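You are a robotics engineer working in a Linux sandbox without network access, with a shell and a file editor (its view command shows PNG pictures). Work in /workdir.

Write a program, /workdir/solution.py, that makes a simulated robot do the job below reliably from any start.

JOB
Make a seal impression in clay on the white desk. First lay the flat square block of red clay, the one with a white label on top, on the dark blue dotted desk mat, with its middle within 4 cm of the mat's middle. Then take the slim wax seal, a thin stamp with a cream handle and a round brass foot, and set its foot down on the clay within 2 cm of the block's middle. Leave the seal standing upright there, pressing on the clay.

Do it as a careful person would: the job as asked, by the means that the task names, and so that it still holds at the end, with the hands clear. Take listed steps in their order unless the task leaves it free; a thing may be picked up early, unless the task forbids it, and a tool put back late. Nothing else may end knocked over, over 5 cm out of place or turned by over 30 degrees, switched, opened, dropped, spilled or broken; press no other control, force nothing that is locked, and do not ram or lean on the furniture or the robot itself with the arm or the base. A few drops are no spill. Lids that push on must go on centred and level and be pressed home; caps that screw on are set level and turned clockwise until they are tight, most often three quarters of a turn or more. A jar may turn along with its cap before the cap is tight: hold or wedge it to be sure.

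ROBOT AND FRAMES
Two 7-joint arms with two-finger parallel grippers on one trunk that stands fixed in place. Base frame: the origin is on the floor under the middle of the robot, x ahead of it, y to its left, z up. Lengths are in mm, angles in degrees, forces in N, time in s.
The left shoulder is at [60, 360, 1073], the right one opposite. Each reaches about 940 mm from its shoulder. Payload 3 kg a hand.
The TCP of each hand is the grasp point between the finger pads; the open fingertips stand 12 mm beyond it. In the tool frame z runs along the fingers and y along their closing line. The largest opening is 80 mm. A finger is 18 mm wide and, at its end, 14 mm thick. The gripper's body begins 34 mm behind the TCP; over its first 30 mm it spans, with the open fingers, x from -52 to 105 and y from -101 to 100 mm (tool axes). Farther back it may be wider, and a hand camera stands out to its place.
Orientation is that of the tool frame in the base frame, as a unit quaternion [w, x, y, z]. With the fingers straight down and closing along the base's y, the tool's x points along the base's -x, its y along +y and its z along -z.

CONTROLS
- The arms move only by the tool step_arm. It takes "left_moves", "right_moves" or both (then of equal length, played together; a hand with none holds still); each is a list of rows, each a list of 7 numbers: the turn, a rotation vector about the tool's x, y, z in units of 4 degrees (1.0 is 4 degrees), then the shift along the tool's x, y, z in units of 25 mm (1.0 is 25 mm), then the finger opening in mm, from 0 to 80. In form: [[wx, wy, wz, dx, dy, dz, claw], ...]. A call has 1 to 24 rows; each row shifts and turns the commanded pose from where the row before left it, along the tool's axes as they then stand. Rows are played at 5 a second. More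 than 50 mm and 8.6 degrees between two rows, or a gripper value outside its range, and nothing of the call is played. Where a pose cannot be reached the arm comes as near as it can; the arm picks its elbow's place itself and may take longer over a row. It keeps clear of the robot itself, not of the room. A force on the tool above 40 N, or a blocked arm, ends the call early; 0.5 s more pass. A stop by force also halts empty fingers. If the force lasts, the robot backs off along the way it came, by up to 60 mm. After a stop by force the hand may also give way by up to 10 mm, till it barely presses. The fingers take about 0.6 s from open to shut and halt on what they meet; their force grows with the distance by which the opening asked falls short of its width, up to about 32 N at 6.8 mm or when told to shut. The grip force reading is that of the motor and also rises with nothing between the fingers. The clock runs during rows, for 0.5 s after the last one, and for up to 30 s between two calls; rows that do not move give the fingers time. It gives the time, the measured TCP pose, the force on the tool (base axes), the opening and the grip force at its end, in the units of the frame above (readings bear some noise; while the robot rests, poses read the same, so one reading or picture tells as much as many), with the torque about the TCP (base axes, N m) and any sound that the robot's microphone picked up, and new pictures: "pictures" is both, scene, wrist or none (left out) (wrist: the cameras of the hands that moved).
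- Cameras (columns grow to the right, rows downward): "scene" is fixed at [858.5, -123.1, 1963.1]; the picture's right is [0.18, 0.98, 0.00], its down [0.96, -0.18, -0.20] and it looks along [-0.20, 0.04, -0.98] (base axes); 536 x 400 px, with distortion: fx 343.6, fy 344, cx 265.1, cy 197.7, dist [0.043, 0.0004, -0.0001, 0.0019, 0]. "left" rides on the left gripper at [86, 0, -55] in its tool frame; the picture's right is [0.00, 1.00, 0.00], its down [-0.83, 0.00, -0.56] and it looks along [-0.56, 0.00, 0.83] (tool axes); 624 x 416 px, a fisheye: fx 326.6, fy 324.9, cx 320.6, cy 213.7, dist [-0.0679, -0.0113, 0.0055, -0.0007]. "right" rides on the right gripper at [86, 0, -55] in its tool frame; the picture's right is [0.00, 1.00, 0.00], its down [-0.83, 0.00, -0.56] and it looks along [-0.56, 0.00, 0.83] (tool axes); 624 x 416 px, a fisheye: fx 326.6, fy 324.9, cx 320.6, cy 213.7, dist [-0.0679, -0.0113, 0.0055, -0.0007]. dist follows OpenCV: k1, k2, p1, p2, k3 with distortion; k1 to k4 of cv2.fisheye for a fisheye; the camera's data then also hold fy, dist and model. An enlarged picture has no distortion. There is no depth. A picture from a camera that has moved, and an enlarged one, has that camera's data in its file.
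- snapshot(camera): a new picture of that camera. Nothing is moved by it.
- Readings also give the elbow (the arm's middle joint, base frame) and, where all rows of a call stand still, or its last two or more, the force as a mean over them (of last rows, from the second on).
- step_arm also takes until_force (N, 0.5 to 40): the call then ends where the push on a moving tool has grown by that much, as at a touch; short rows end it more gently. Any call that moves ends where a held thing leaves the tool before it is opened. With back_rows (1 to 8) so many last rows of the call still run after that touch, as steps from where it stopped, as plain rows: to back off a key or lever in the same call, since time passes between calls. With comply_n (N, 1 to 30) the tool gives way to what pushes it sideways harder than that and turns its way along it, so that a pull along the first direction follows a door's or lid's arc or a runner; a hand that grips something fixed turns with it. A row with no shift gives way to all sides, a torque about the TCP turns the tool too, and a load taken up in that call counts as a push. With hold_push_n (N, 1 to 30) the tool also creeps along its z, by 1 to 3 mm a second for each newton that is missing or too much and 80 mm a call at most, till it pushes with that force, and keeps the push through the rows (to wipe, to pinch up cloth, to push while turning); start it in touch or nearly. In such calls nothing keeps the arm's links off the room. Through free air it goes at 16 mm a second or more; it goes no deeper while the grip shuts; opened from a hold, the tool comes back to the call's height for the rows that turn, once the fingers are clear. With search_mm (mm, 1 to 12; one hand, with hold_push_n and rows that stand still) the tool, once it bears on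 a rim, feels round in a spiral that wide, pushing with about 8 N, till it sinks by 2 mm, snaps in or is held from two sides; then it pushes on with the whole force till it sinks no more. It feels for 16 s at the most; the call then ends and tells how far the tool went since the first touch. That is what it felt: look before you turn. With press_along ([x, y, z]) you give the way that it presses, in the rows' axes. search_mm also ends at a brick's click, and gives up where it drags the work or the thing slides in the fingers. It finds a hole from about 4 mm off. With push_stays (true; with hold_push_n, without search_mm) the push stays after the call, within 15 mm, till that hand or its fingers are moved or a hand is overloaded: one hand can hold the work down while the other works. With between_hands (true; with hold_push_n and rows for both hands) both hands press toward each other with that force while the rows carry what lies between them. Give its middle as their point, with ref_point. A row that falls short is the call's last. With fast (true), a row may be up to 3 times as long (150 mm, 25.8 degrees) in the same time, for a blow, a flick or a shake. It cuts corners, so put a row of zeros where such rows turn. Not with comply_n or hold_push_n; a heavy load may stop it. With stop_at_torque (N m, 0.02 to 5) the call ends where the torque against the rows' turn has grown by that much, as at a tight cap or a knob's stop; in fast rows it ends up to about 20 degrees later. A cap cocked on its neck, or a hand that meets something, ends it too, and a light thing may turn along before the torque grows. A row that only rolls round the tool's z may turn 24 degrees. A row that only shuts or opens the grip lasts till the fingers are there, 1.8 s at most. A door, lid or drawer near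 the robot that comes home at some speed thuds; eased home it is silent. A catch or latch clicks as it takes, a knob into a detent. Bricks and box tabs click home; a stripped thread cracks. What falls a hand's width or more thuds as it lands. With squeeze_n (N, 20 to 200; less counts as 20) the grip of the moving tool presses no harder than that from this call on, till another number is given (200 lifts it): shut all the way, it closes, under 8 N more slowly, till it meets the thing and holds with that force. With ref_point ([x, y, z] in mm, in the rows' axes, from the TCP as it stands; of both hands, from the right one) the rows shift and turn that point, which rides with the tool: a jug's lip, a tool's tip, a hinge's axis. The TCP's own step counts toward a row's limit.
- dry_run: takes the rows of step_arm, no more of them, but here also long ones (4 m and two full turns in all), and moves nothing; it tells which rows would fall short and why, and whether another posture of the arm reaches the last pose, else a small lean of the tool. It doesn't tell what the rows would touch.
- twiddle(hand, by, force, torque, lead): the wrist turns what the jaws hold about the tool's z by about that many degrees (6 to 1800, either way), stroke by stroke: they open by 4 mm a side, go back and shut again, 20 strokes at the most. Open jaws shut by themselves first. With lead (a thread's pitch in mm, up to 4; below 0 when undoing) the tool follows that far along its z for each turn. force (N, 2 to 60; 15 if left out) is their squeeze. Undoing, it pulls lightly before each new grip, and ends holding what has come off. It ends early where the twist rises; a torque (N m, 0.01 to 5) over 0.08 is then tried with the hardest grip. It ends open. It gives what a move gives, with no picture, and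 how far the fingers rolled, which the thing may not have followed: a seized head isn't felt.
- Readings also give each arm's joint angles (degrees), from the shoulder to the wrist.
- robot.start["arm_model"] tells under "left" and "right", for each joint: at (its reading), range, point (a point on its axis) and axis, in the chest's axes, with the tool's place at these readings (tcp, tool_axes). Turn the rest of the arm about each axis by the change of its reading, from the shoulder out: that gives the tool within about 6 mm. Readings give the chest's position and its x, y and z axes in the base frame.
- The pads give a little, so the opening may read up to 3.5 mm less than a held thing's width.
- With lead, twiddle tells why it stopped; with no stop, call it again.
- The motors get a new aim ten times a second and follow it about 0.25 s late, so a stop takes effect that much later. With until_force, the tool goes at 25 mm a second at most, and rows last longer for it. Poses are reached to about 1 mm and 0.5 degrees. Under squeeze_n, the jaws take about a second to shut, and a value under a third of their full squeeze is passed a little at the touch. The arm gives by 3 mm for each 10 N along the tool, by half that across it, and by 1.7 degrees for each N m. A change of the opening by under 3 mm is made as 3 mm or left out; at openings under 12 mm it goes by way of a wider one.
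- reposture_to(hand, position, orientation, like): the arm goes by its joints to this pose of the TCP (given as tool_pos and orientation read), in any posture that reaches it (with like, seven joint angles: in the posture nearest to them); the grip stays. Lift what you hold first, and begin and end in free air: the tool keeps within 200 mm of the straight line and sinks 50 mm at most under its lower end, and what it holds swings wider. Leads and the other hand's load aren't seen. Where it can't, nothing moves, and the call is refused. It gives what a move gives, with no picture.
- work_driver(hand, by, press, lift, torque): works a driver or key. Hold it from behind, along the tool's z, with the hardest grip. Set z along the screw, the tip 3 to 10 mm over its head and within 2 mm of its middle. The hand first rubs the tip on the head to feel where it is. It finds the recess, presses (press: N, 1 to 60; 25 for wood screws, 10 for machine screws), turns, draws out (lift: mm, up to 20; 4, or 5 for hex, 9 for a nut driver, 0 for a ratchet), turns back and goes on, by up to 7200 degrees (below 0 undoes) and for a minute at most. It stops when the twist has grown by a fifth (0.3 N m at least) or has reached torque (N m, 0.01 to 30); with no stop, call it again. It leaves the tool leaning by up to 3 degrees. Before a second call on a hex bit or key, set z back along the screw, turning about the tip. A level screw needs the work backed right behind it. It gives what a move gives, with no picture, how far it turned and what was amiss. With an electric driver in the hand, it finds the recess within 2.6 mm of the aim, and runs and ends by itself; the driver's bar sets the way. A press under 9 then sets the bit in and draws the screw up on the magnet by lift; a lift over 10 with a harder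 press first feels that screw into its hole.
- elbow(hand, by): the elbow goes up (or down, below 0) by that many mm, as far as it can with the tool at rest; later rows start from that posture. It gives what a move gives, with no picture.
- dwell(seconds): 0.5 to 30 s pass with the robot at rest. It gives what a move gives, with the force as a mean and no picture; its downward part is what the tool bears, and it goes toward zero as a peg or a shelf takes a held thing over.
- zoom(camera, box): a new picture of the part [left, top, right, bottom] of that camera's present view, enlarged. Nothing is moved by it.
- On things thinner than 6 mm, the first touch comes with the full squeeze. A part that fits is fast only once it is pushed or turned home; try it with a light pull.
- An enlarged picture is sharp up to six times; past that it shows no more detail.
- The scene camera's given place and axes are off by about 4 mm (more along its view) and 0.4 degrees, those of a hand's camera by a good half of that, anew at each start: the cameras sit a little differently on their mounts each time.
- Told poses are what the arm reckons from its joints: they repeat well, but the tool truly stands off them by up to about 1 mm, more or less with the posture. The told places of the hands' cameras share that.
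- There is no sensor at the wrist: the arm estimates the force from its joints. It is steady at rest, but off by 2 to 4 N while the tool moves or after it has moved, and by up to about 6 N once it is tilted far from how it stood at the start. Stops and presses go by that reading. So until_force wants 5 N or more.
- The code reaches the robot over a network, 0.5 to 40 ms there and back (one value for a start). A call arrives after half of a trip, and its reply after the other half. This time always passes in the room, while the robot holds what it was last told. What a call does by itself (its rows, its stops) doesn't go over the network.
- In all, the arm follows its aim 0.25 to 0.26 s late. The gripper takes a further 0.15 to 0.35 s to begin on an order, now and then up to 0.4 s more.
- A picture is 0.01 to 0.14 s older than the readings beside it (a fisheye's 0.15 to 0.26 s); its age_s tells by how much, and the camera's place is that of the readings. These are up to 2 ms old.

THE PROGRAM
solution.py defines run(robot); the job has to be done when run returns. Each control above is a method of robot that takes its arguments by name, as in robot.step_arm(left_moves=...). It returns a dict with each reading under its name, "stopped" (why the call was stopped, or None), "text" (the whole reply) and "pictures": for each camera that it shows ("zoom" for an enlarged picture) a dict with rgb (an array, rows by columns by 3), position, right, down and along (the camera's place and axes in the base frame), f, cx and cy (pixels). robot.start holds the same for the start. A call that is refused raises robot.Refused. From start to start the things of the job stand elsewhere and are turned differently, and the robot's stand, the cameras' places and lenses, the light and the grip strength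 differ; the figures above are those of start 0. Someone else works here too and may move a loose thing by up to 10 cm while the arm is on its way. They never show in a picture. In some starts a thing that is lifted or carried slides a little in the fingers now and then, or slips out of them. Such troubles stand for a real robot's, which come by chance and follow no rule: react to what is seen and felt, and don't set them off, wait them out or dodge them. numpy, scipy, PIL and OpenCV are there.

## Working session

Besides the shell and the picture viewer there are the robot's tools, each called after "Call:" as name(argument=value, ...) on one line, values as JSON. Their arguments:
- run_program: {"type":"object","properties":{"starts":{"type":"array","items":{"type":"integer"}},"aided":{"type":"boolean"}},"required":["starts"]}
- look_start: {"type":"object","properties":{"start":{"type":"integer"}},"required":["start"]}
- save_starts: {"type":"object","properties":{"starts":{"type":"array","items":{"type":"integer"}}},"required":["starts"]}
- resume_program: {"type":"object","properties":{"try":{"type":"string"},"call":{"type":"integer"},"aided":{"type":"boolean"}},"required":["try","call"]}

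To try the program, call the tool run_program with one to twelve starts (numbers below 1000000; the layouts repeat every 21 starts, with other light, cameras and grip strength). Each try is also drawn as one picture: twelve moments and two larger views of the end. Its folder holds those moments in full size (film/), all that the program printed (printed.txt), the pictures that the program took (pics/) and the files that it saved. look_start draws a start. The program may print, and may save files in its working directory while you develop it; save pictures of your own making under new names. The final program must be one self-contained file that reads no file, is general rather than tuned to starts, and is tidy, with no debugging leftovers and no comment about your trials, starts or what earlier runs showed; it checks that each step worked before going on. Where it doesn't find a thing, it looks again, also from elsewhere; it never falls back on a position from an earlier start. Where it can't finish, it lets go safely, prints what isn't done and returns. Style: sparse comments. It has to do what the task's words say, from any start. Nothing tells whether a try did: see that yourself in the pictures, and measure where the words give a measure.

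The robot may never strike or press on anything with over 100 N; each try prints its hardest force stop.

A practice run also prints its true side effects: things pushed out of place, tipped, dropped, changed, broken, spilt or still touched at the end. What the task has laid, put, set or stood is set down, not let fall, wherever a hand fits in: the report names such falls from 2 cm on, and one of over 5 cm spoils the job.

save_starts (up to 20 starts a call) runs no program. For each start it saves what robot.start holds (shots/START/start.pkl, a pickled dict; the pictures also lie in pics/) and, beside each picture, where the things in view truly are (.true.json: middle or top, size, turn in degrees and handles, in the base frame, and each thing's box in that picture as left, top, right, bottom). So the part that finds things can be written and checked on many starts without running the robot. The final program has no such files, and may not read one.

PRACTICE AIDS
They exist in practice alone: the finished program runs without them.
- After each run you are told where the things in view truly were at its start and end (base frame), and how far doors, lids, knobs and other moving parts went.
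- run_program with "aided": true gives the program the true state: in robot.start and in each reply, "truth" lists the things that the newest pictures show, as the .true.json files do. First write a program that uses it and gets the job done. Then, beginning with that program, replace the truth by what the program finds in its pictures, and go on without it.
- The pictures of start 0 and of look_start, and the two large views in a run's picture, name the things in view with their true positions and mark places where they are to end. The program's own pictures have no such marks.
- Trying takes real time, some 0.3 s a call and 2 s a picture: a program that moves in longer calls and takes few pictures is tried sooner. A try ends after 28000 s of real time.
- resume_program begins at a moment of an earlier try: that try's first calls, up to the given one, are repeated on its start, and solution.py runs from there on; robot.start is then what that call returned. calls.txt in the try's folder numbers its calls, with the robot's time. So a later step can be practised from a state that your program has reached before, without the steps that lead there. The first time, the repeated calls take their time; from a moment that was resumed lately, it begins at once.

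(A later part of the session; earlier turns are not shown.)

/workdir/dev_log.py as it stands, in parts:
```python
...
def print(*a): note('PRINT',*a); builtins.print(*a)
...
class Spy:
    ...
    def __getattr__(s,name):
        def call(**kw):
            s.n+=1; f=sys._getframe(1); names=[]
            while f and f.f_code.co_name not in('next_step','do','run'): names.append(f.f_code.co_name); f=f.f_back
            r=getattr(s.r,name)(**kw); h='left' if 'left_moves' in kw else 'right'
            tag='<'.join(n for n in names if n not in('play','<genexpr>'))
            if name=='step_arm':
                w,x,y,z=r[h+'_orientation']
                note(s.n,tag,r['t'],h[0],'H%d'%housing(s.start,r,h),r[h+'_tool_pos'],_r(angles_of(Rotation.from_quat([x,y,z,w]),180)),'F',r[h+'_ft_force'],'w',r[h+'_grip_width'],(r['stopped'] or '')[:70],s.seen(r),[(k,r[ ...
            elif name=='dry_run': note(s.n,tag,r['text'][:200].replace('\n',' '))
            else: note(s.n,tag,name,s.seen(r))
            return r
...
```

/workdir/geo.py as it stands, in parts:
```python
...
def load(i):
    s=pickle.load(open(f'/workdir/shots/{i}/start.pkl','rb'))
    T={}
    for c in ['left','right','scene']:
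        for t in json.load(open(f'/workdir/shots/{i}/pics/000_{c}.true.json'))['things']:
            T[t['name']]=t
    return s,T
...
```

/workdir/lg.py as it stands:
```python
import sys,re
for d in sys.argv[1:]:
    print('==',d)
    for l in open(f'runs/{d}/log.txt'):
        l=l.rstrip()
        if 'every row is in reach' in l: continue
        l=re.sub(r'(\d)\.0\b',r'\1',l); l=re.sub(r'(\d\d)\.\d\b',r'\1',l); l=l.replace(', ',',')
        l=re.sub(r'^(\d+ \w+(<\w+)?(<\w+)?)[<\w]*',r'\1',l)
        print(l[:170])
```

View /workdir/runs/040_start1025/film.png

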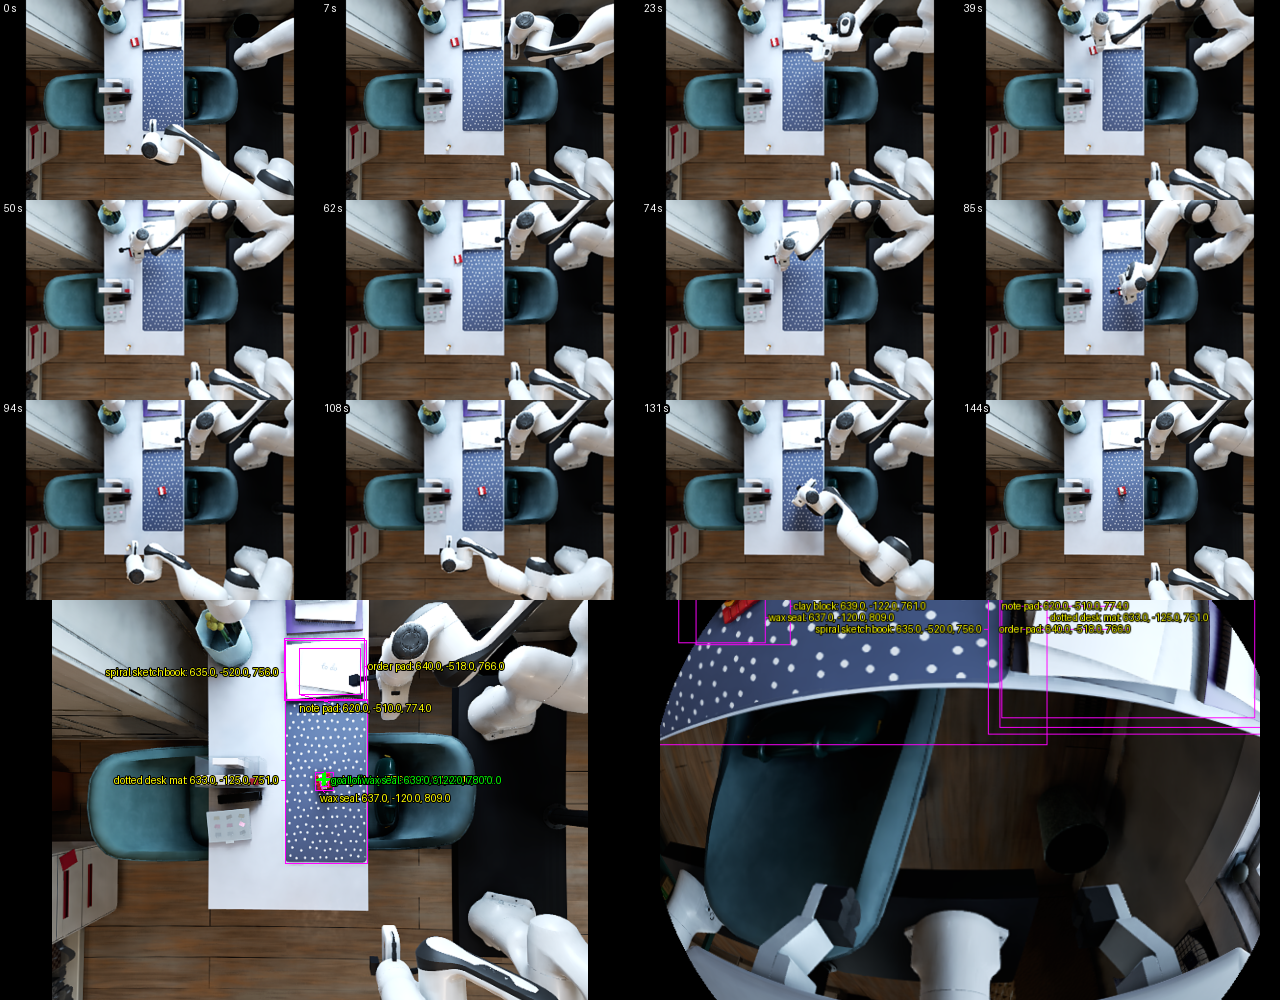

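View /workdir/runs/040_start1029/film.png

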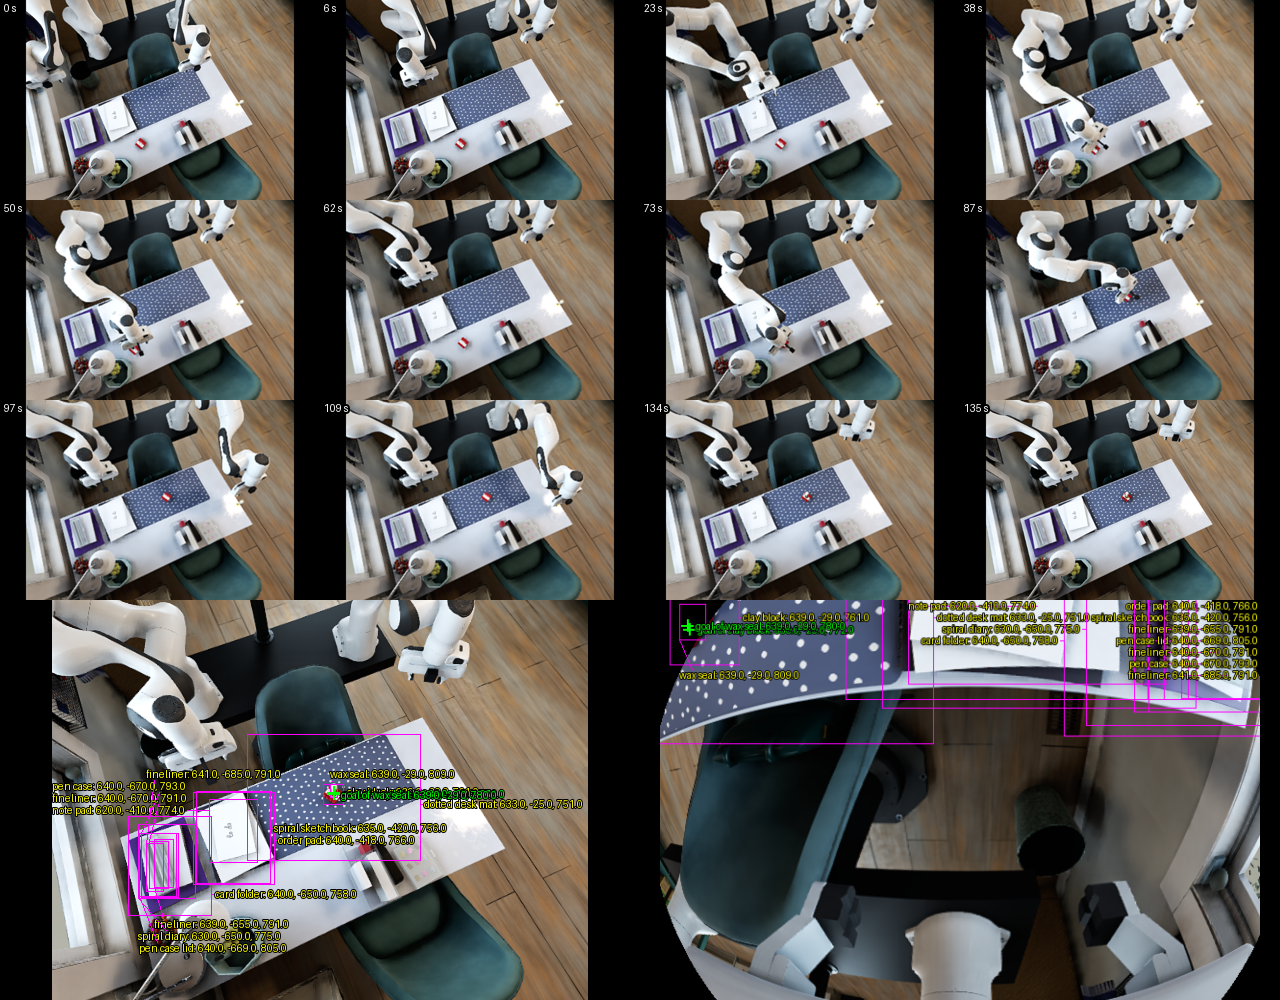

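Call:
run_program(starts=[1034,1035,1036,1037,1038,1039,1040,1041,1042])

```text
start 1034: the program ran to its end; ended at 120 s after 79 calls; force stops 0; side effects: none; picture: runs/041_start1034/film.png
truly, at the start (base frame, mm): clay block middle [923.0, -395.0, 758.0], turned -85.0 degrees; dotted desk mat middle [633.0, -125.0, 751.0], turned 180.0 degrees; wax seal middle [583.0, 262.0, 790.0], turned -9.0 degrees; note pad middle [620.0, -510.0, 774.0], turned 171.0 degrees; order pad middle [640.0, -518.0, 766.0], turned -176.0 degrees; spiral sketchbook middle [635.0, -520.0, 756.0], turned 177.0 degrees; staple box middle [870.0, -120.0, 794.0], turned 180.0 degrees; binder clip middle [933.0, 60.0, 756.0], turned -158.0 degrees; binder clip middle [935.0, 30.0, 756.0], turned 158.0 degrees; stapler arm middle [933.0, -66.0, 792.0], turned to -0.0 degrees (shut 0.0, open 6.0); binder clip middle [938.0, 0.0, 756.0], turned 174.0 degrees
truly, at the end (base frame, mm): clay block middle [633.0, -126.0, 761.0], turned -84.0 degrees; dotted desk mat middle [633.0, -125.0, 751.0], turned 180.0 degrees; wax seal middle [632.0, -124.0, 809.0], turned -38.0 degrees; note pad middle [620.0, -510.0, 774.0], turned 171.0 degrees; order pad middle [640.0, -518.0, 766.0], turned -176.0 degrees; spiral sketchbook middle [635.0, -520.0, 756.0], turned 177.0 degrees
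truly, parts that move: stapler arm turns from 0 (shut) to 6 (open) degrees: -0 at the start, -0 to -0 on the way, -0 at the end; pen case lid turns from 0 (shut) to 110 (open) degrees: -0 at the start, -0 to -0 on the way, -0 at the end; clip case lid turns from 0 (shut) to 110 (open) degrees: -0 at the start, -0 to -0 on the way, -0 at the end
Setback: the thing slipped out of the fingers
Done: the seal stands on the clay.

start 1035: the program ran to its end; ended at 126 s after 81 calls; force stops 0; side effects: none; picture: runs/041_start1035/film.png
truly, at the start (base frame, mm): clay block middle [898.0, -382.0, 758.0], turned -49.0 degrees; dotted desk mat middle [633.0, -125.0, 751.0], turned 180.0 degrees; wax seal middle [537.0, 265.0, 790.0], turned -21.0 degrees; painted stone middle [185.0, -972.0, 769.0], turned 180.0 degrees; sliding window middle [496.0, -1037.0, 1087.0], slid to 0.0 (shut 0.0, open 450.0); pen case lid middle [640.0, -770.0, 805.0], turned to -0.0 degrees (shut 0.0, open 110.0); fineliner middle [639.0, -755.0, 791.0], turned -177.0 degrees; spiral diary middle [630.0, -750.0, 775.0], turned 176.0 degrees; fineliner middle [640.0, -770.0, 791.0], turned -177.0 degrees; pen case middle [640.0, -770.0, 793.0], turned -177.0 degrees; fineliner middle [640.0, -785.0, 791.0], turned -177.0 degrees; staple box middle [870.0, -120.0, 794.0], turned 180.0 degrees; card folder middle [640.0, -750.0, 758.0], turned -178.0 degrees; note pad middle [620.0, -510.0, 774.0], turned 171.0 degrees; binder clip middle [933.0, 60.0, 756.0], turned -158.0 degrees; binder clip middle [935.0, 30.0, 756.0], turned 158.0 degrees
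truly, at the end (base frame, mm): clay block middle [646.0, -126.0, 761.0], turned -48.0 degrees; dotted desk mat middle [633.0, -125.0, 751.0], turned 180.0 degrees; wax seal middle [645.0, -125.0, 809.0], turned -48.0 degrees; note pad middle [620.0, -510.0, 774.0], turned 171.0 degrees; order pad middle [640.0, -518.0, 766.0], turned -176.0 degrees; spiral sketchbook middle [635.0, -520.0, 756.0], turned 177.0 degrees
truly, parts that move: sliding window slides from 0 (shut) to 450 (open) mm: 0 at the start, 0 to 0 on the way, 0 at the end; pen case lid turns from 0 (shut) to 110 (open) degrees: -0 at the start, -0 to -0 on the way, -0 at the end; stapler arm turns from 0 (shut) to 6 (open) degrees: -0 at the start, -0 to -0 on the way, -0 at the end; clip case lid turns from 0 (shut) to 110 (open) degrees: -0 at the start, -0 to -0 on the way, -0 at the end
Setback: the thing slipped out of the fingers
Done: the seal stands on the clay.

start 1036: the program ran to its end; ended at 208 s after 144 calls; force stops 0; side effects: none; picture: runs/041_start1036/film.png
truly, at the start (base frame, mm): clay block middle [885.0, -343.0, 758.0], turned -48.0 degrees; dotted desk mat middle [633.0, -75.0, 751.0], turned 180.0 degrees; wax seal middle [529.0, 292.0, 790.0], turned -24.0 degrees; note pad middle [620.0, -460.0, 774.0], turned 171.0 degrees; order pad middle [640.0, -468.0, 766.0], turned -176.0 degrees; spiral sketchbook middle [635.0, -470.0, 756.0], turned 177.0 degrees; binder clip middle [933.0, 110.0, 756.0], turned -158.0 degrees; binder clip middle [935.0, 80.0, 756.0], turned 158.0 degrees; staple box middle [870.0, -70.0, 794.0], turned 180.0 degrees; binder clip middle [938.0, 50.0, 756.0], turned 174.0 degrees; stapler arm middle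 [933.0, -16.0, 792.0], turned to -0.0 degrees (shut 0.0, open 6.0); binder clip middle [977.0, 114.0, 756.0], turned -175.0 degrees; clip case lid middle [980.0, 85.0, 771.0], turned to -0.0 degrees (shut 0.0, open 110.0); binder clip middle [980.0, 84.0, 756.0], turned -176.0 degrees; clip case middle [980.0, 85.0, 759.0], turned -175.0 degrees; binder clip middle [983.0, 54.0, 756.0], turned -160.0 degrees
truly, at the end (base frame, mm): clay block middle [639.0, -74.0, 761.0], turned -28.0 degrees; dotted desk mat middle [633.0, -75.0, 751.0], turned 180.0 degrees; wax seal middle [638.0, -74.0, 809.0], turned -53.0 degrees; note pad middle [620.0, -460.0, 774.0], turned 171.0 degrees; order pad middle [640.0, -468.0, 766.0], turned -176.0 degrees; spiral sketchbook middle [635.0, -470.0, 756.0], turned 177.0 degrees; fineliner middle [639.0, -705.0, 791.0], turned -177.0 degrees; spiral diary middle [630.0, -700.0, 775.0], turned 176.0 degrees; pen case lid middle [640.0, -720.0, 805.0], turned to -0.0 degrees (shut 0.0, open 110.0); fineliner middle [640.0, -720.0, 791.0], turned -177.0 degrees; pen case middle [640.0, -720.0, 793.0], turned -177.0 degrees; card folder middle [640.0, -700.0, 758.0], turned -178.0 degrees; fineliner middle [640.0, -735.0, 791.0], turned -177.0 degrees
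truly, parts that move: stapler arm turns from 0 (shut) to 6 (open) degrees: -0 at the start, -0 to -0 on the way, -0 at the end; clip case lid turns from 0 (shut) to 110 (open) degrees: -0 at the start, -0 to -0 on the way, -0 at the end; pen case lid turns from 0 (shut) to 110 (open) degrees: -0 at the start, -0 to -0 on the way, -0 at the end; desk lamp power button slides from 0 (shut) to 2 (open) mm: -0 at the start, -0 to -0 on the way, -0 at the end
Setback: the thing slipped out of the fingers
Setback: the thing slipped out of the fingers
Setback: the thing slipped out of the fingers
Setback: the thing slipped out of the fingers
Done: the seal stands on the clay.

start 1037: the program ran to its end; ended at 114 s after 73 calls; force stops 0; side effects: none; picture: runs/041_start1037/film.png
truly, at the start (base frame, mm): clay block middle [911.0, -455.0, 758.0], turned 114.0 degrees; dotted desk mat middle [633.0, -125.0, 751.0], turned 180.0 degrees; wax seal middle [606.0, 296.0, 790.0], turned -79.0 degrees; note pad middle [620.0, -510.0, 774.0], turned 171.0 degrees; order pad middle [640.0, -518.0, 766.0], turned -176.0 degrees; spiral sketchbook middle [635.0, -520.0, 756.0], turned 177.0 degrees; fineliner middle [639.0, -755.0, 791.0], turned -177.0 degrees; spiral diary middle [630.0, -750.0, 775.0], turned 176.0 degrees; pen case lid middle [640.0, -770.0, 805.0], turned to -0.0 degrees (shut 0.0, open 110.0); fineliner middle [640.0, -770.0, 791.0], turned -177.0 degrees; pen case middle [640.0, -770.0, 793.0], turned -177.0 degrees; card folder middle [640.0, -750.0, 758.0], turned -178.0 degrees; staple box middle [870.0, -120.0, 794.0], turned 180.0 degrees; fineliner middle [640.0, -785.0, 791.0], turned -177.0 degrees
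truly, at the end (base frame, mm): clay block middle [631.0, -128.0, 761.0], turned 115.0 degrees; dotted desk mat middle [633.0, -125.0, 751.0], turned 180.0 degrees; wax seal middle [630.0, -127.0, 809.0], turned -113.0 degrees; note pad middle [620.0, -510.0, 774.0], turned 171.0 degrees; order pad middle [640.0, -518.0, 766.0], turned -176.0 degrees; spiral sketchbook middle [635.0, -520.0, 756.0], turned 177.0 degrees
truly, parts that move: pen case lid turns from 0 (shut) to 110 (open) degrees: -0 at the start, -0 to -0 on the way, -0 at the end; stapler arm turns from 0 (shut) to 6 (open) degrees: -0 at the start, -0 to -0 on the way, -0 at the end; desk lamp power button slides from 0 (shut) to 2 (open) mm: -0 at the start, -0 to -0 on the way, -0 at the end; clip case lid turns from 0 (shut) to 110 (open) degrees: -0 at the start, -0 to -0 on the way, -0 at the end
Done: the seal stands on the clay.

start 1038: the program ran to its end; ended at 108 s after 69 calls; force stops 0; side effects: none; picture: runs/041_start1038/film.png
truly, at the start (base frame, mm): clay block middle [840.0, -388.0, 758.0], turned 109.0 degrees; dotted desk mat middle [633.0, -125.0, 751.0], turned 180.0 degrees; wax seal middle [825.0, 261.0, 790.0], turned 123.0 degrees; note pad middle [620.0, -510.0, 774.0], turned 171.0 degrees; order pad middle [640.0, -518.0, 766.0], turned -176.0 degrees; spiral sketchbook middle [635.0, -520.0, 756.0], turned 177.0 degrees
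truly, at the end (base frame, mm): clay block middle [631.0, -129.0, 761.0], turned 109.0 degrees; dotted desk mat middle [633.0, -125.0, 751.0], turned 180.0 degrees; wax seal middle [630.0, -129.0, 809.0], turned 90.0 degrees; note pad middle [620.0, -510.0, 774.0], turned 171.0 degrees; order pad middle [640.0, -518.0, 766.0], turned -176.0 degrees; spiral sketchbook middle [635.0, -520.0, 756.0], turned 177.0 degrees
truly, parts that move: pen case lid turns from 0 (shut) to 110 (open) degrees: -0 at the start, -0 to -0 on the way, -0 at the end; stapler arm turns from 0 (shut) to 6 (open) degrees: -0 at the start, -0 to -0 on the way, -0 at the end; desk lamp power button slides from 0 (shut) to 2 (open) mm: -0 at the start, -0 to -0 on the way, -0 at the end; clip case lid turns from 0 (shut) to 110 (open) degrees: -0 at the start, -0 to -0 on the way, -0 at the end
Done: the seal stands on the clay.

start 1039: the program ran to its end; ended at 147 s after 97 calls; force stops 0; side effects: none; picture: runs/041_start1039/film.png
truly, at the start (base frame, mm): clay block middle [871.0, -409.0, 758.0], turned -127.0 degrees; dotted desk mat middle [633.0, -75.0, 751.0], turned 180.0 degrees; wax seal middle [694.0, 239.0, 790.0], turned -96.0 degrees; painted stone middle [185.0, -922.0, 769.0], turned 180.0 degrees; sliding window middle [496.0, -987.0, 1087.0], slid to 0.0 (shut 0.0, open 450.0); pen case lid middle [640.0, -720.0, 805.0], turned to -0.0 degrees (shut 0.0, open 110.0); spiral diary middle [630.0, -700.0, 775.0], turned 176.0 degrees; fineliner middle [639.0, -705.0, 791.0], turned -177.0 degrees; fineliner middle [640.0, -720.0, 791.0], turned -177.0 degrees; pen case middle [640.0, -720.0, 793.0], turned -177.0 degrees; fineliner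 middle [640.0, -735.0, 791.0], turned -177.0 degrees; staple box middle [870.0, -70.0, 794.0], turned 180.0 degrees; card folder middle [640.0, -700.0, 758.0], turned -178.0 degrees; binder clip middle [935.0, 80.0, 756.0], turned 158.0 degrees; stapler arm middle [933.0, -16.0, 792.0], turned to -0.0 degrees (shut 0.0, open 6.0); clip case lid middle [980.0, 85.0, 771.0], turned to -0.0 degrees (shut 0.0, open 110.0)
truly, at the end (base frame, mm): clay block middle [637.0, -80.0, 761.0], turned -117.0 degrees; dotted desk mat middle [633.0, -75.0, 751.0], turned 180.0 degrees; wax seal middle [636.0, -79.0, 809.0], turned -122.0 degrees; note pad middle [620.0, -460.0, 774.0], turned 171.0 degrees; order pad middle [640.0, -468.0, 766.0], turned -176.0 degrees; spiral sketchbook middle [635.0, -470.0, 756.0], turned 177.0 degrees; fineliner middle [639.0, -705.0, 791.0], turned -177.0 degrees; spiral diary middle [630.0, -700.0, 775.0], turned 176.0 degrees; pen case lid middle [640.0, -720.0, 805.0], turned to -0.0 degrees (shut 0.0, open 110.0); fineliner middle [640.0, -720.0, 791.0], turned -177.0 degrees; pen case middle [640.0, -720.0, 793.0], turned -177.0 degrees; card folder middle [640.0, -700.0, 758.0], turned -178.0 degrees; fineliner middle [640.0, -735.0, 791.0], turned -177.0 degrees
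truly, parts that move: sliding window slides from 0 (shut) to 450 (open) mm: 0 at the start, 0 to 0 on the way, 0 at the end; pen case lid turns from 0 (shut) to 110 (open) degrees: -0 at the start, -0 to -0 on the way, -0 at the end; stapler arm turns from 0 (shut) to 6 (open) degrees: -0 at the start, -0 to -0 on the way, -0 at the end; clip case lid turns from 0 (shut) to 110 (open) degrees: -0 at the start, -0 to -0 on the way, -0 at the end; desk lamp power button slides from 0 (shut) to 2 (open) mm: -0 at the start, -0 to -0 on the way, -0 at the end
Setback: the thing slipped out of the fingers
Setback: the thing slipped out of the fingers
Done: the seal stands on the clay.

start 1040: the program ran to its end; ended at 96 s after 63 calls; force stops 0; side effects: none; picture: runs/041_start1040/film.png
truly, at the start (base frame, mm): clay block middle [845.0, -284.0, 758.0], turned 28.0 degrees; dotted desk mat middle [633.0, -25.0, 751.0], turned 180.0 degrees; wax seal middle [889.0, 390.0, 790.0], turned -16.0 degrees; note pad middle [620.0, -410.0, 774.0], turned 171.0 degrees; order pad middle [640.0, -418.0, 766.0], turned -176.0 degrees; spiral sketchbook middle [635.0, -420.0, 756.0], turned 177.0 degrees; binder clip middle [933.0, 161.0, 756.0], turned -157.0 degrees; staple box middle [870.0, -20.0, 794.0], turned 180.0 degrees; binder clip middle [935.0, 131.0, 756.0], turned 158.0 degrees; stapler arm middle [933.0, 34.0, 792.0], turned to -0.0 degrees (shut 0.0, open 6.0); binder clip middle [938.0, 101.0, 756.0], turned 174.0 degrees; fineliner middle [639.0, -655.0, 791.0], turned -177.0 degrees; spiral diary middle [630.0, -650.0, 775.0], turned 176.0 degrees; pen case lid middle [640.0, -669.0, 805.0], turned to -0.0 degrees (shut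 0.0, open 110.0); clip case lid middle [980.0, 136.0, 771.0], turned to -0.0 degrees (shut 0.0, open 110.0); fineliner middle [640.0, -670.0, 791.0], turned -177.0 degrees
truly, at the end (base frame, mm): clay block middle [636.0, -25.0, 761.0], turned 28.0 degrees; dotted desk mat middle [633.0, -25.0, 751.0], turned -180.0 degrees; wax seal middle [637.0, -24.0, 809.0], turned -51.0 degrees; note pad middle [620.0, -410.0, 774.0], turned 171.0 degrees; order pad middle [640.0, -418.0, 766.0], turned -176.0 degrees; spiral sketchbook middle [635.0, -420.0, 756.0], turned 177.0 degrees; fineliner middle [639.0, -655.0, 791.0], turned -177.0 degrees; spiral diary middle [630.0, -650.0, 775.0], turned 176.0 degrees; pen case lid middle [640.0, -669.0, 805.0], turned to -0.0 degrees (shut 0.0, open 110.0); fineliner middle [640.0, -670.0, 791.0], turned -177.0 degrees; pen case middle [640.0, -670.0, 793.0], turned -177.0 degrees; card folder middle [640.0, -650.0, 758.0], turned -178.0 degrees; fineliner middle [641.0, -685.0, 791.0], turned -177.0 degrees
truly, parts that move: stapler arm turns from 0 (shut) to 6 (open) degrees: -0 at the start, -0 to -0 on the way, -0 at the end; pen case lid turns from 0 (shut) to 110 (open) degrees: -0 at the start, -0 to -0 on the way, -0 at the end; clip case lid turns from 0 (shut) to 110 (open) degrees: -0 at the start, -0 to -0 on the way, -0 at the end; desk lamp power button slides from 0 (shut) to 2 (open) mm: -0 at the start, -0 to -0 on the way, -0 at the end
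Done: the seal stands on the clay.

start 1041: the program ran to its end; ended at 139 s after 82 calls; force stops 0; side effects: none; picture: runs/041_start1041/film.png
truly, at the start (base frame, mm): clay block middle [859.0, -383.0, 758.0], turned -137.0 degrees; dotted desk mat middle [633.0, -75.0, 751.0], turned 180.0 degrees; wax seal middle [665.0, 304.0, 790.0], turned 7.0 degrees; sliding window middle [496.0, -987.0, 1087.0], slid to 0.0 (shut 0.0, open 450.0); painted stone middle [185.0, -922.0, 769.0], turned 180.0 degrees; pen case lid middle [640.0, -720.0, 805.0], turned to -0.0 degrees (shut 0.0, open 110.0); staple box middle [870.0, -70.0, 794.0], turned 180.0 degrees; fineliner middle [639.0, -705.0, 791.0], turned -177.0 degrees; spiral diary middle [630.0, -700.0, 775.0], turned 176.0 degrees; fineliner middle [640.0, -720.0, 791.0], turned -177.0 degrees; pen case middle [640.0, -720.0, 793.0], turned -177.0 degrees; fineliner middle [640.0, -735.0, 791.0], turned -177.0 degrees; binder clip middle [933.0, 110.0, 756.0], turned -158.0 degrees; stapler arm middle [933.0, -16.0, 792.0], turned to -0.0 degrees (shut 0.0, open 6.0); market leaflet middle [-40.0, -862.0, 883.0], its own corners [[20.0, -832.0, 797.0], [-100.0, -832.0, 797.0], [-100.0, -869.0, 976.0], [20.0, -869.0, 976.0]], 21% lying open; binder clip middle [935.0, 80.0, 756.0], turned 158.0 degrees
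truly, at the end (base frame, mm): clay block middle [634.0, -74.0, 761.0], turned -137.0 degrees; dotted desk mat middle [633.0, -75.0, 751.0], turned 180.0 degrees; wax seal middle [633.0, -72.0, 809.0], turned -25.0 degrees; note pad middle [620.0, -460.0, 774.0], turned 171.0 degrees; order pad middle [640.0, -468.0, 766.0], turned -176.0 degrees; spiral sketchbook middle [635.0, -470.0, 756.0], turned 177.0 degrees; fineliner middle [639.0, -705.0, 791.0], turned -177.0 degrees; spiral diary middle [630.0, -700.0, 775.0], turned 176.0 degrees; pen case lid middle [640.0, -720.0, 805.0], turned to -0.0 degrees (shut 0.0, open 110.0); fineliner middle [640.0, -720.0, 791.0], turned -177.0 degrees; pen case middle [640.0, -720.0, 793.0], turned -177.0 degrees; card folder middle [640.0, -700.0, 758.0], turned -178.0 degrees; fineliner middle [640.0, -735.0, 791.0], turned -177.0 degrees
truly, parts that move: sliding window slides from 0 (shut) to 450 (open) mm: 0 at the start, 0 to 0 on the way, 0 at the end; pen case lid turns from 0 (shut) to 110 (open) degrees: -0 at the start, -0 to -0 on the way, -0 at the end; stapler arm turns from 0 (shut) to 6 (open) degrees: -0 at the start, -0 to -0 on the way, -0 at the end; desk lamp power button slides from 0 (shut) to 2 (open) mm: -0 at the start, -0 to -0 on the way, -0 at the end; clip case lid turns from 0 (shut) to 110 (open) degrees: -0 at the start, -0 to -0 on the way, -0 at the end
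Done: the seal stands on the clay.

start 1042: the program ran to its end; ended at 153 s after 96 calls; force stops 0; side effects: none; picture: runs/041_start1042/film.png
truly, at the start (base frame, mm): clay block middle [907.0, -363.0, 758.0], turned 73.0 degrees; dotted desk mat middle [633.0, -25.0, 751.0], turned 180.0 degrees; wax seal middle [798.0, 401.0, 790.0], turned -142.0 degrees; painted stone middle [185.0, -872.0, 769.0], turned 180.0 degrees; sliding window middle [496.0, -937.0, 1087.0], slid to 0.0 (shut 0.0, open 450.0); pen case lid middle [640.0, -670.0, 805.0], turned to -0.0 degrees (shut 0.0, open 110.0); fineliner middle [639.0, -655.0, 791.0], turned -177.0 degrees; fineliner middle [640.0, -670.0, 791.0], turned -177.0 degrees; spiral diary middle [630.0, -650.0, 775.0], turned 176.0 degrees; fineliner middle [641.0, -685.0, 791.0], turned -177.0 degrees; pen case middle [640.0, -670.0, 793.0], turned -177.0 degrees; card folder middle [640.0, -650.0, 758.0], turned -178.0 degrees; staple box middle [870.0, -20.0, 794.0], turned 180.0 degrees; stapler arm middle [933.0, 34.0, 792.0], turned to -0.0 degrees (shut 0.0, open 6.0); note pad middle [620.0, -410.0, 774.0], turned 171.0 degrees; spiral sketchbook middle [635.0, -420.0, 756.0], turned 177.0 degrees
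truly, at the end (base frame, mm): clay block middle [634.0, -26.0, 761.0], turned 72.0 degrees; dotted desk mat middle [633.0, -25.0, 751.0], turned 180.0 degrees; wax seal middle [633.0, -25.0, 809.0], turned -179.0 degrees; note pad middle [620.0, -410.0, 774.0], turned 171.0 degrees; order pad middle [640.0, -418.0, 766.0], turned -176.0 degrees; spiral sketchbook middle [635.0, -420.0, 756.0], turned 177.0 degrees; fineliner middle [639.0, -655.0, 791.0], turned -177.0 degrees; spiral diary middle [630.0, -650.0, 775.0], turned 176.0 degrees; pen case lid middle [640.0, -670.0, 805.0], turned to -0.0 degrees (shut 0.0, open 110.0); fineliner middle [640.0, -670.0, 791.0], turned -177.0 degrees; pen case middle [640.0, -670.0, 793.0], turned -177.0 degrees; card folder middle [640.0, -650.0, 758.0], turned -178.0 degrees; fineliner middle [641.0, -685.0, 791.0], turned -177.0 degrees
truly, parts that move: sliding window slides from 0 (shut) to 450 (open) mm: 0 at the start, 0 to 0 on the way, 0 at the end; pen case lid turns from 0 (shut) to 110 (open) degrees: -0 at the start, -0 to -0 on the way, -0 at the end; stapler arm turns from 0 (shut) to 6 (open) degrees: -0 at the start, -0 to -0 on the way, -0 at the end; desk lamp power button slides from 0 (shut) to 2 (open) mm: -0 at the start, -0 to -0 on the way, -0 at the end; clip case lid turns from 0 (shut) to 110 (open) degrees: -0 at the start, -0 to -0 on the way, -0 at the end
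Done: the seal stands on the clay.
```

View /workdir/runs/041_start1036/film.png

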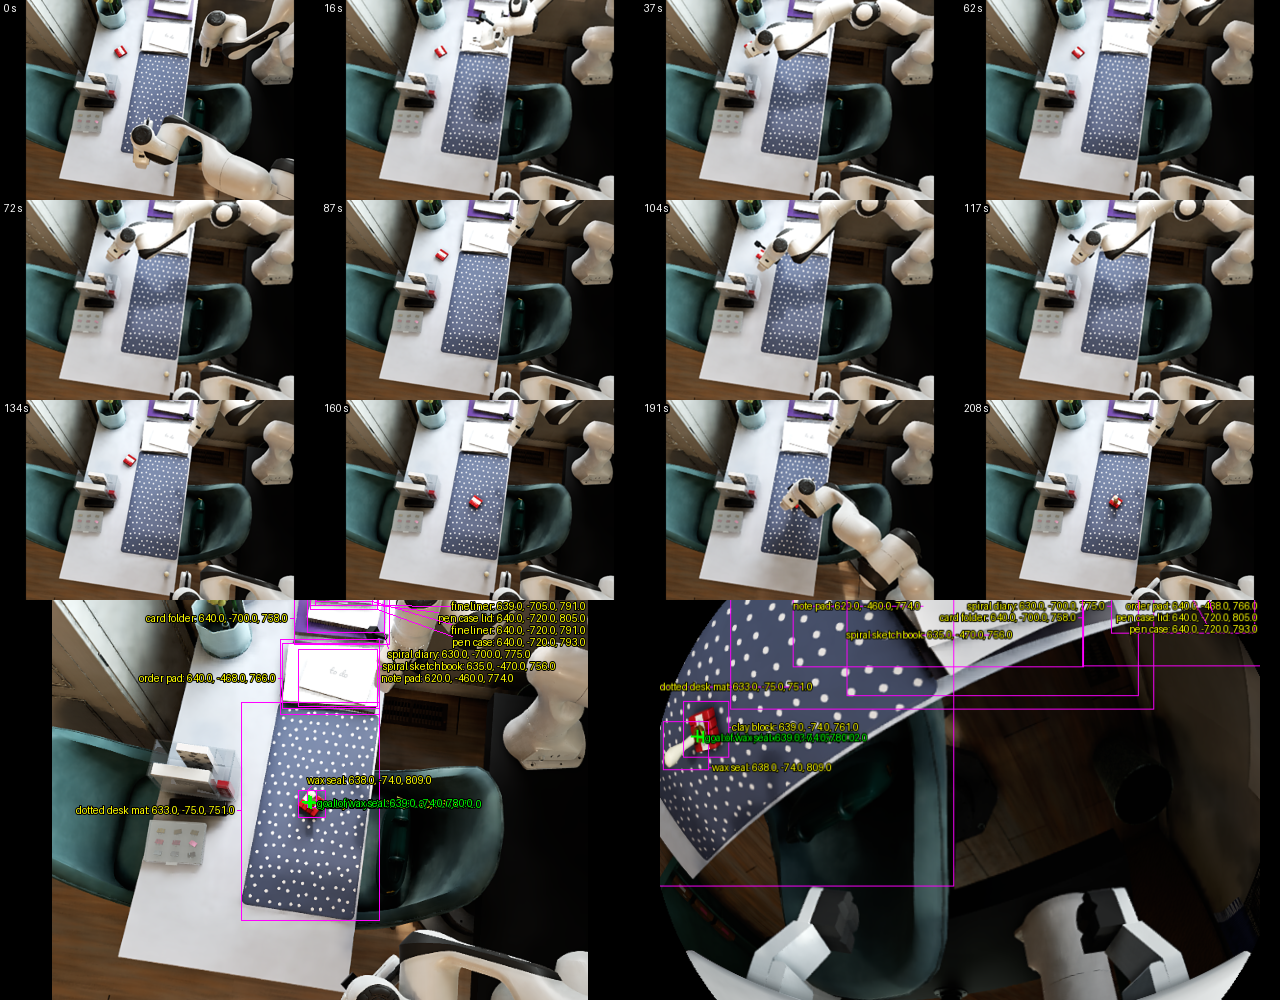

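View /workdir/runs/041_start1039/film.png

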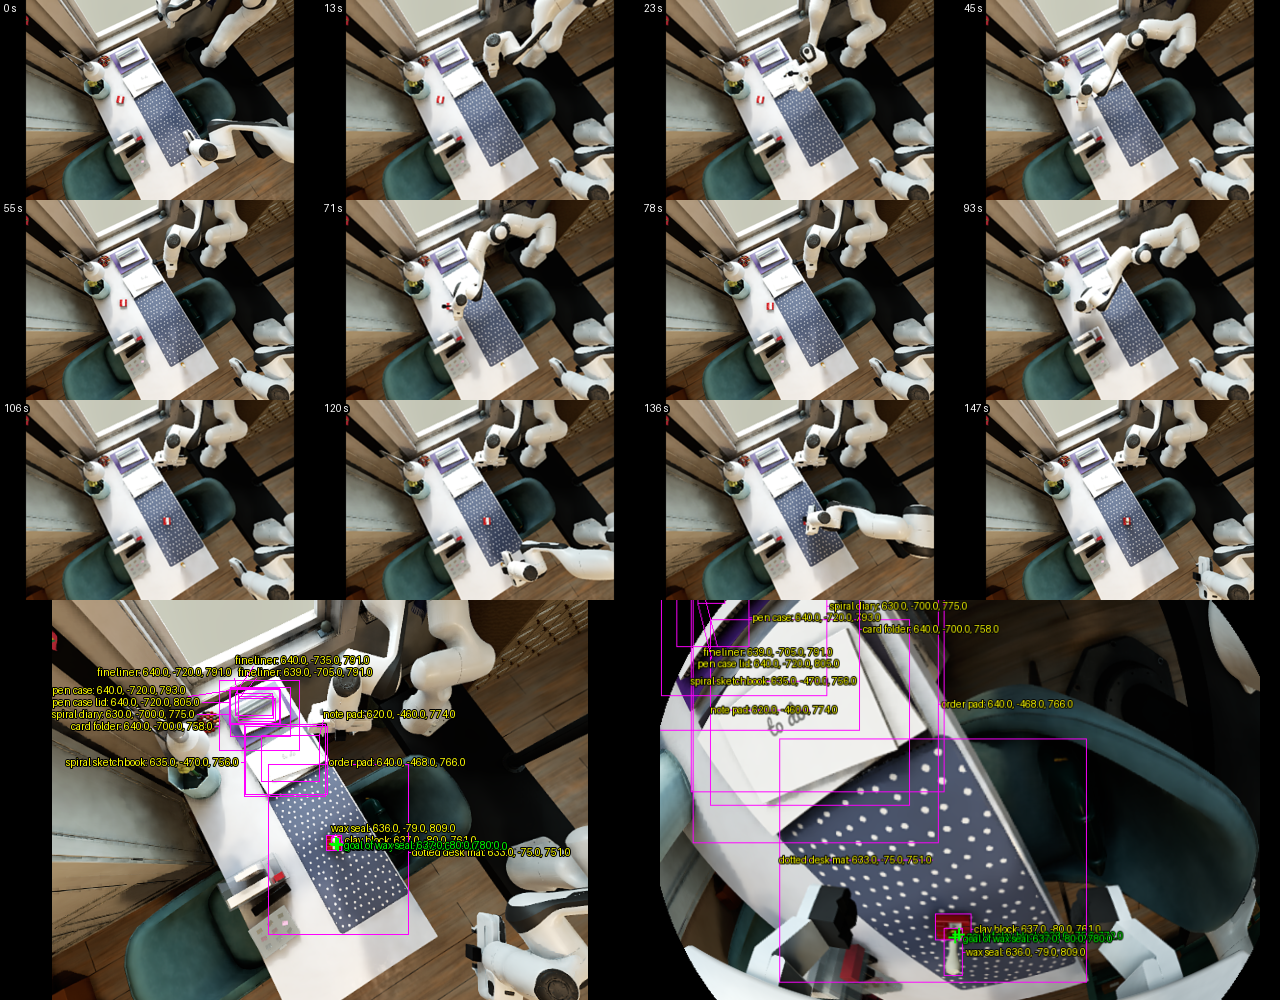

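```bash
cd /workdir; cmp solution.py runs/041_start1036/solution.py && cmp solution.py runs/040_start1022/solution.py && echo same; for s in 1034 1035 1036 1039; do echo == $s; ls runs/041_start$s/pics | grep png | sed 's/.png//' | tr '\n' ' '; echo; done
```

```text
same
== 1034
000_left 000_right 000_scene 003_scene 008_right 011_right 013_right 016_right 020_right 024_right 027_right 038_scene 041_right 045_right 049_right 060_scene 061_zoom 062_zoom 066_left 070_left 075_left 078_left 084_left 088_left 096_scene 097_zoom 
== 1035
000_left 000_right 000_scene 004_scene 010_right 012_right 014_right 017_right 021_right 026_right 030_right 040_scene 043_right 048_right 052_right 063_scene 064_zoom 065_zoom 069_left 073_left 078_left 081_left 087_left 091_left 099_scene 100_zoom 
== 1036
000_left 000_right 000_scene 003_scene 008_right 011_right 013_right 016_right 020_right 024_right 028_right 033_right 037_right 047_scene 050_right 055_right 059_right 069_scene 072_right 076_right 080_right 090_scene 093_right 097_right 100_right 110_scene 113_right 116_right 120_right 131_scene 132_zoom 133_zoom 134_zoom 135_zoom 137_left 142_left 146_left 151_left 154_left 159_left 163_left 170_scene 171_zoom 
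== 1039
000_left 000_right 000_scene 004_scene 010_right 012_right 014_right 017_right 021_right 025_right 028_right 038_scene 041_right 045_right 049_right 059_scene 062_right 067_right 071_right 083_scene 084_zoom 085_zoom 089_left 093_left 098_left 101_left 106_left 111_left 118_scene 119_zoom 
```

```bash
cd /workdir; cat v040.py dev_log.py | sed "s/'w',r\[h+'_grip_width'\],/'w',r[h+'_grip_width'],'G',r[h+'_grasp_force'],/" > solution.py; grep -c "_grasp_force" solution.py
```

```text
1
```

Call:
run_program(starts=[1036], aided=true)

```text
start 1036: the program ran to its end; ended at 106 s after 67 calls; force stops 0; side effects: none; picture: runs/042_start1036/film.png
truly, at the start (base frame, mm): clay block middle [885.0, -343.0, 758.0], turned -48.0 degrees; dotted desk mat middle [633.0, -75.0, 751.0], turned 180.0 degrees; wax seal middle [529.0, 292.0, 790.0], turned -24.0 degrees; note pad middle [620.0, -460.0, 774.0], turned 171.0 degrees; order pad middle [640.0, -468.0, 766.0], turned -176.0 degrees; spiral sketchbook middle [635.0, -470.0, 756.0], turned 177.0 degrees; binder clip middle [933.0, 110.0, 756.0], turned -158.0 degrees; binder clip middle [935.0, 80.0, 756.0], turned 158.0 degrees; staple box middle [870.0, -70.0, 794.0], turned 180.0 degrees; binder clip middle [938.0, 50.0, 756.0], turned 174.0 degrees; stapler arm middle [933.0, -16.0, 792.0], turned to -0.0 degrees (shut 0.0, open 6.0); binder clip middle [977.0, 114.0, 756.0], turned -175.0 degrees; clip case lid middle [980.0, 85.0, 771.0], turned to -0.0 degrees (shut 0.0, open 110.0); binder clip middle [980.0, 84.0, 756.0], turned -176.0 degrees; clip case middle [980.0, 85.0, 759.0], turned -175.0 degrees; binder clip middle [983.0, 54.0, 756.0], turned -160.0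 degrees
truly, at the end (base frame, mm): clay block middle [639.0, -72.0, 761.0], turned -47.0 degrees; dotted desk mat middle [633.0, -75.0, 751.0], turned 180.0 degrees; wax seal middle [639.0, -72.0, 809.0], turned -52.0 degrees; note pad middle [620.0, -460.0, 774.0], turned 171.0 degrees; order pad middle [640.0, -468.0, 766.0], turned -176.0 degrees; spiral sketchbook middle [635.0, -470.0, 756.0], turned 177.0 degrees; spiral diary middle [630.0, -700.0, 775.0], turned 176.0 degrees; fineliner middle [639.0, -705.0, 791.0], turned -177.0 degrees; pen case lid middle [640.0, -720.0, 805.0], turned to -0.0 degrees (shut 0.0, open 110.0); fineliner middle [640.0, -720.0, 791.0], turned -177.0 degrees; pen case middle [640.0, -720.0, 793.0], turned -177.0 degrees; card folder middle [640.0, -700.0, 758.0], turned -178.0 degrees; fineliner middle [640.0, -735.0, 791.0], turned -177.0 degrees
truly, parts that move: stapler arm turns from 0 (shut) to 6 (open) degrees: -0 at the start, -0 to -0 on the way, -0 at the end; clip case lid turns from 0 (shut) to 110 (open) degrees: -0 at the start, -0 to -0 on the way, -0 at the end; pen case lid turns from 0 (shut) to 110 (open) degrees: -0 at the start, -0 to -0 on the way, -0 at the end; desk lamp power button slides from 0 (shut) to 2 (open) mm: -0 at the start, -0 to -0 on the way, -0 at the end
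Done: the seal stands on the clay.
```

```bash
cd /workdir; cp v040.py solution.py; python lg.py 042_start1036 | grep -E "grip<take|carry|PRINT|look<take" | cut -c1-230
```

```text
22 look<take<lay_clay 42 r H869 [883,-342,768] [312,22,0] F [-0.7,0.8,2.1] w 80 G 0  clay[885,-343,758]y-48.0t0 wax [529,292,790]y-24.0t0
23 grip<take<lay_clay 44 r H869 [883,-342,768] [312,22,0] F [-0.6,0.9,2.1] w 55 G 23  clay[885,-343,758]y-48.0t0 wax [529,292,790]y-24.0t0
25 move<carry<lay_clay 49 r H921 [637,-71,788] [312,22,0] F [1.2,-0.8,0.9] w 55 G 23  clay[638,-72,776]y-47.0t2 wax [529,292,790]y-24.0t0
52 look<take<move_seal 82 l H945 [530,292,813] [171,-15,-0.3] F [1.3,0.1,1] w 80 G 0.1  clay[639,-72,761]y-47.0t0 wax [529,292,790]y-24.0t0
53 grip<take<move_seal 84 l H946 [530,292,813] [171,-14,-0.2] F [1.1,0.2,0.9] w 20 G 24  clay[639,-72,761]y-47.0t0 wax [529,292,790]y-24.0t1
55 move<carry<carry_seal 89 l H993 [641,-77,861] [142,-15,0] F [-0.4,0.9,0.7] w 20 G 23  clay[639,-72,761]y-47.0t0 wax [641,-77,838]y-53.0t1
57 move<carry<press 91 l H993 [640,-72,861] [143,-15,0.1] F [-0.2,0.3,0.3] w 20 G 23  clay[639,-72,761]y-47.0t0 wax [640,-72,838]y-53.0t1
PRINT Done: the seal stands on the clay.
```

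```bash
cd /workdir; python - <<'E'
from PIL import Image, ImageDraw
import json
names=['037','059','080','100','120']
W=Image.new('RGB',(624*3,416*2))
for k,n in enumerate(names):
    im=Image.open(f'runs/041_start1036/pics/{n}_right.png').convert('RGB'); ImageDraw.Draw(im).text((280,5),n,fill='yellow')
    W.paste(im,(624*(k%3),416*(k//3)))
    print(n,json.load(open(f'runs/041_start1036/pics/{n}_right.json')).get('position'))
W.resize((1404,624)).save('view/grips1036.png')
E
cmp solution.py v040.py && echo restored
```

```text
037 [954.2, -366.7, 867.5]
059 [947.8, -364.1, 849.6]
080 [924.0, -349.2, 850.4]
100 [922.0, -346.6, 851.2]
120 [872.6, -323.1, 851.0]
restored
```

View /workdir/view/grips1036.png

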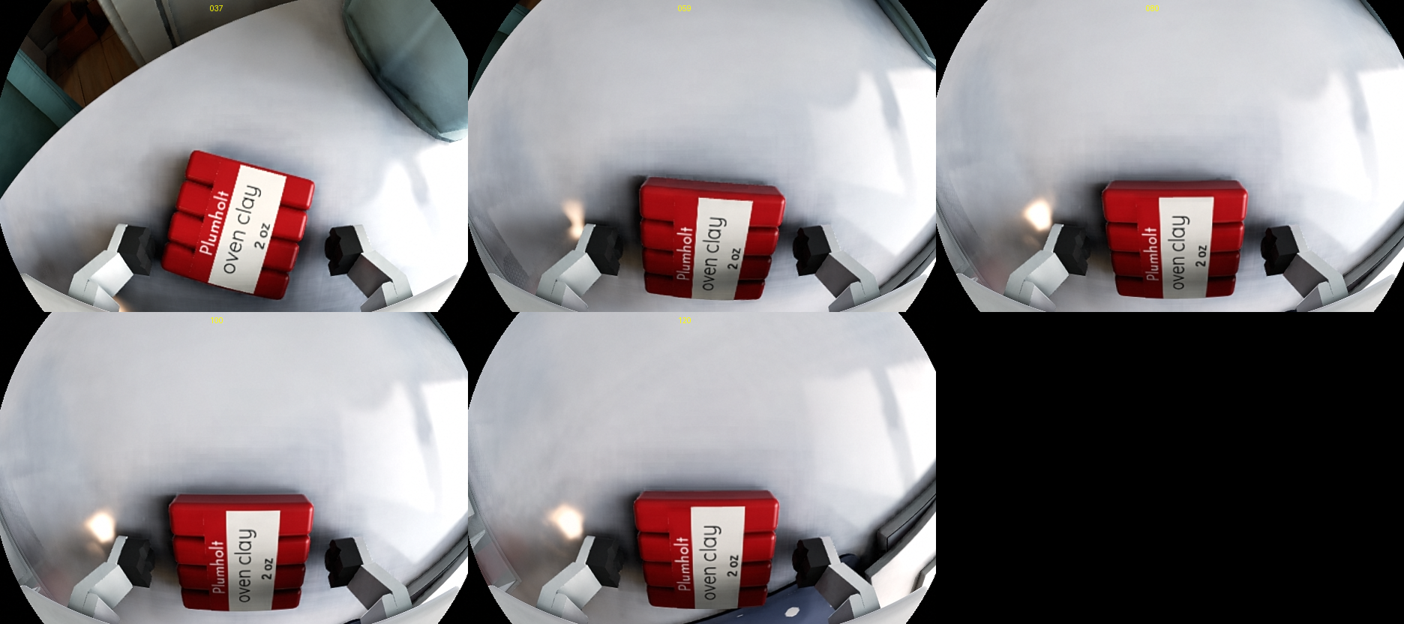

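```bash
cd /workdir; cmp solution.py runs/041_start1042/solution.py && cmp solution.py runs/040_start1022/solution.py && echo "solution.py is the tested file"; python -c "import solution; print(callable(solution.run))"; grep -c "slipped" runs/04[01]_*/printed.txt | grep -v ":0"; grep -n "#" solution.py
```

```text
solution.py is the tested file
True
runs/040_start1025/printed.txt:1
runs/041_start1034/printed.txt:1
runs/041_start1035/printed.txt:1
runs/041_start1036/printed.txt:4
runs/041_start1039/printed.txt:2
21:HANDLE = np.array([[23, 6.5], [40, 6.2], [66, 11.0], [76, 9.0]])  # height, radius
22:KNOB, WAIST = 64.0, 36.0  # from the foot to the handle's thickest and thinnest part
24:CLAY_LIFT, SEAL_LIFT = 18, 27  # room to slide in the fingers, but not to fall far
27:Slab = namedtuple("Slab", "middle yaw")  # middle of the underside
93:# ---------------------------------------------------------------- pictures
280:    shown = np.sort(fit.fun)[:-9]  # one corner may be hidden
315:    # The foot's side mirrors what it stands on, so its face counts for more.
393:# ---------------------------------------------------------------- arms
449:        self.camera_ahead = 180 - 180 * self.sign  # the yaw for it that the wrist can roll to
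548:# ---------------------------------------------------------------- obstacles
604:    # Flat things show only their edges, so they are taken to go on behind them.
633:# ---------------------------------------------------------------- plans
675:    # A far lean brings the wrist low, so the hand rights itself on the way.
743:# ---------------------------------------------------------------- the job
796:    # looking
883:    # moving
963:    # the clay
1031:    # the seal
1057:        axis = frame @ unit(seal.axis @ frame * [1, 0, 1])  # the fingers turn it into line
```

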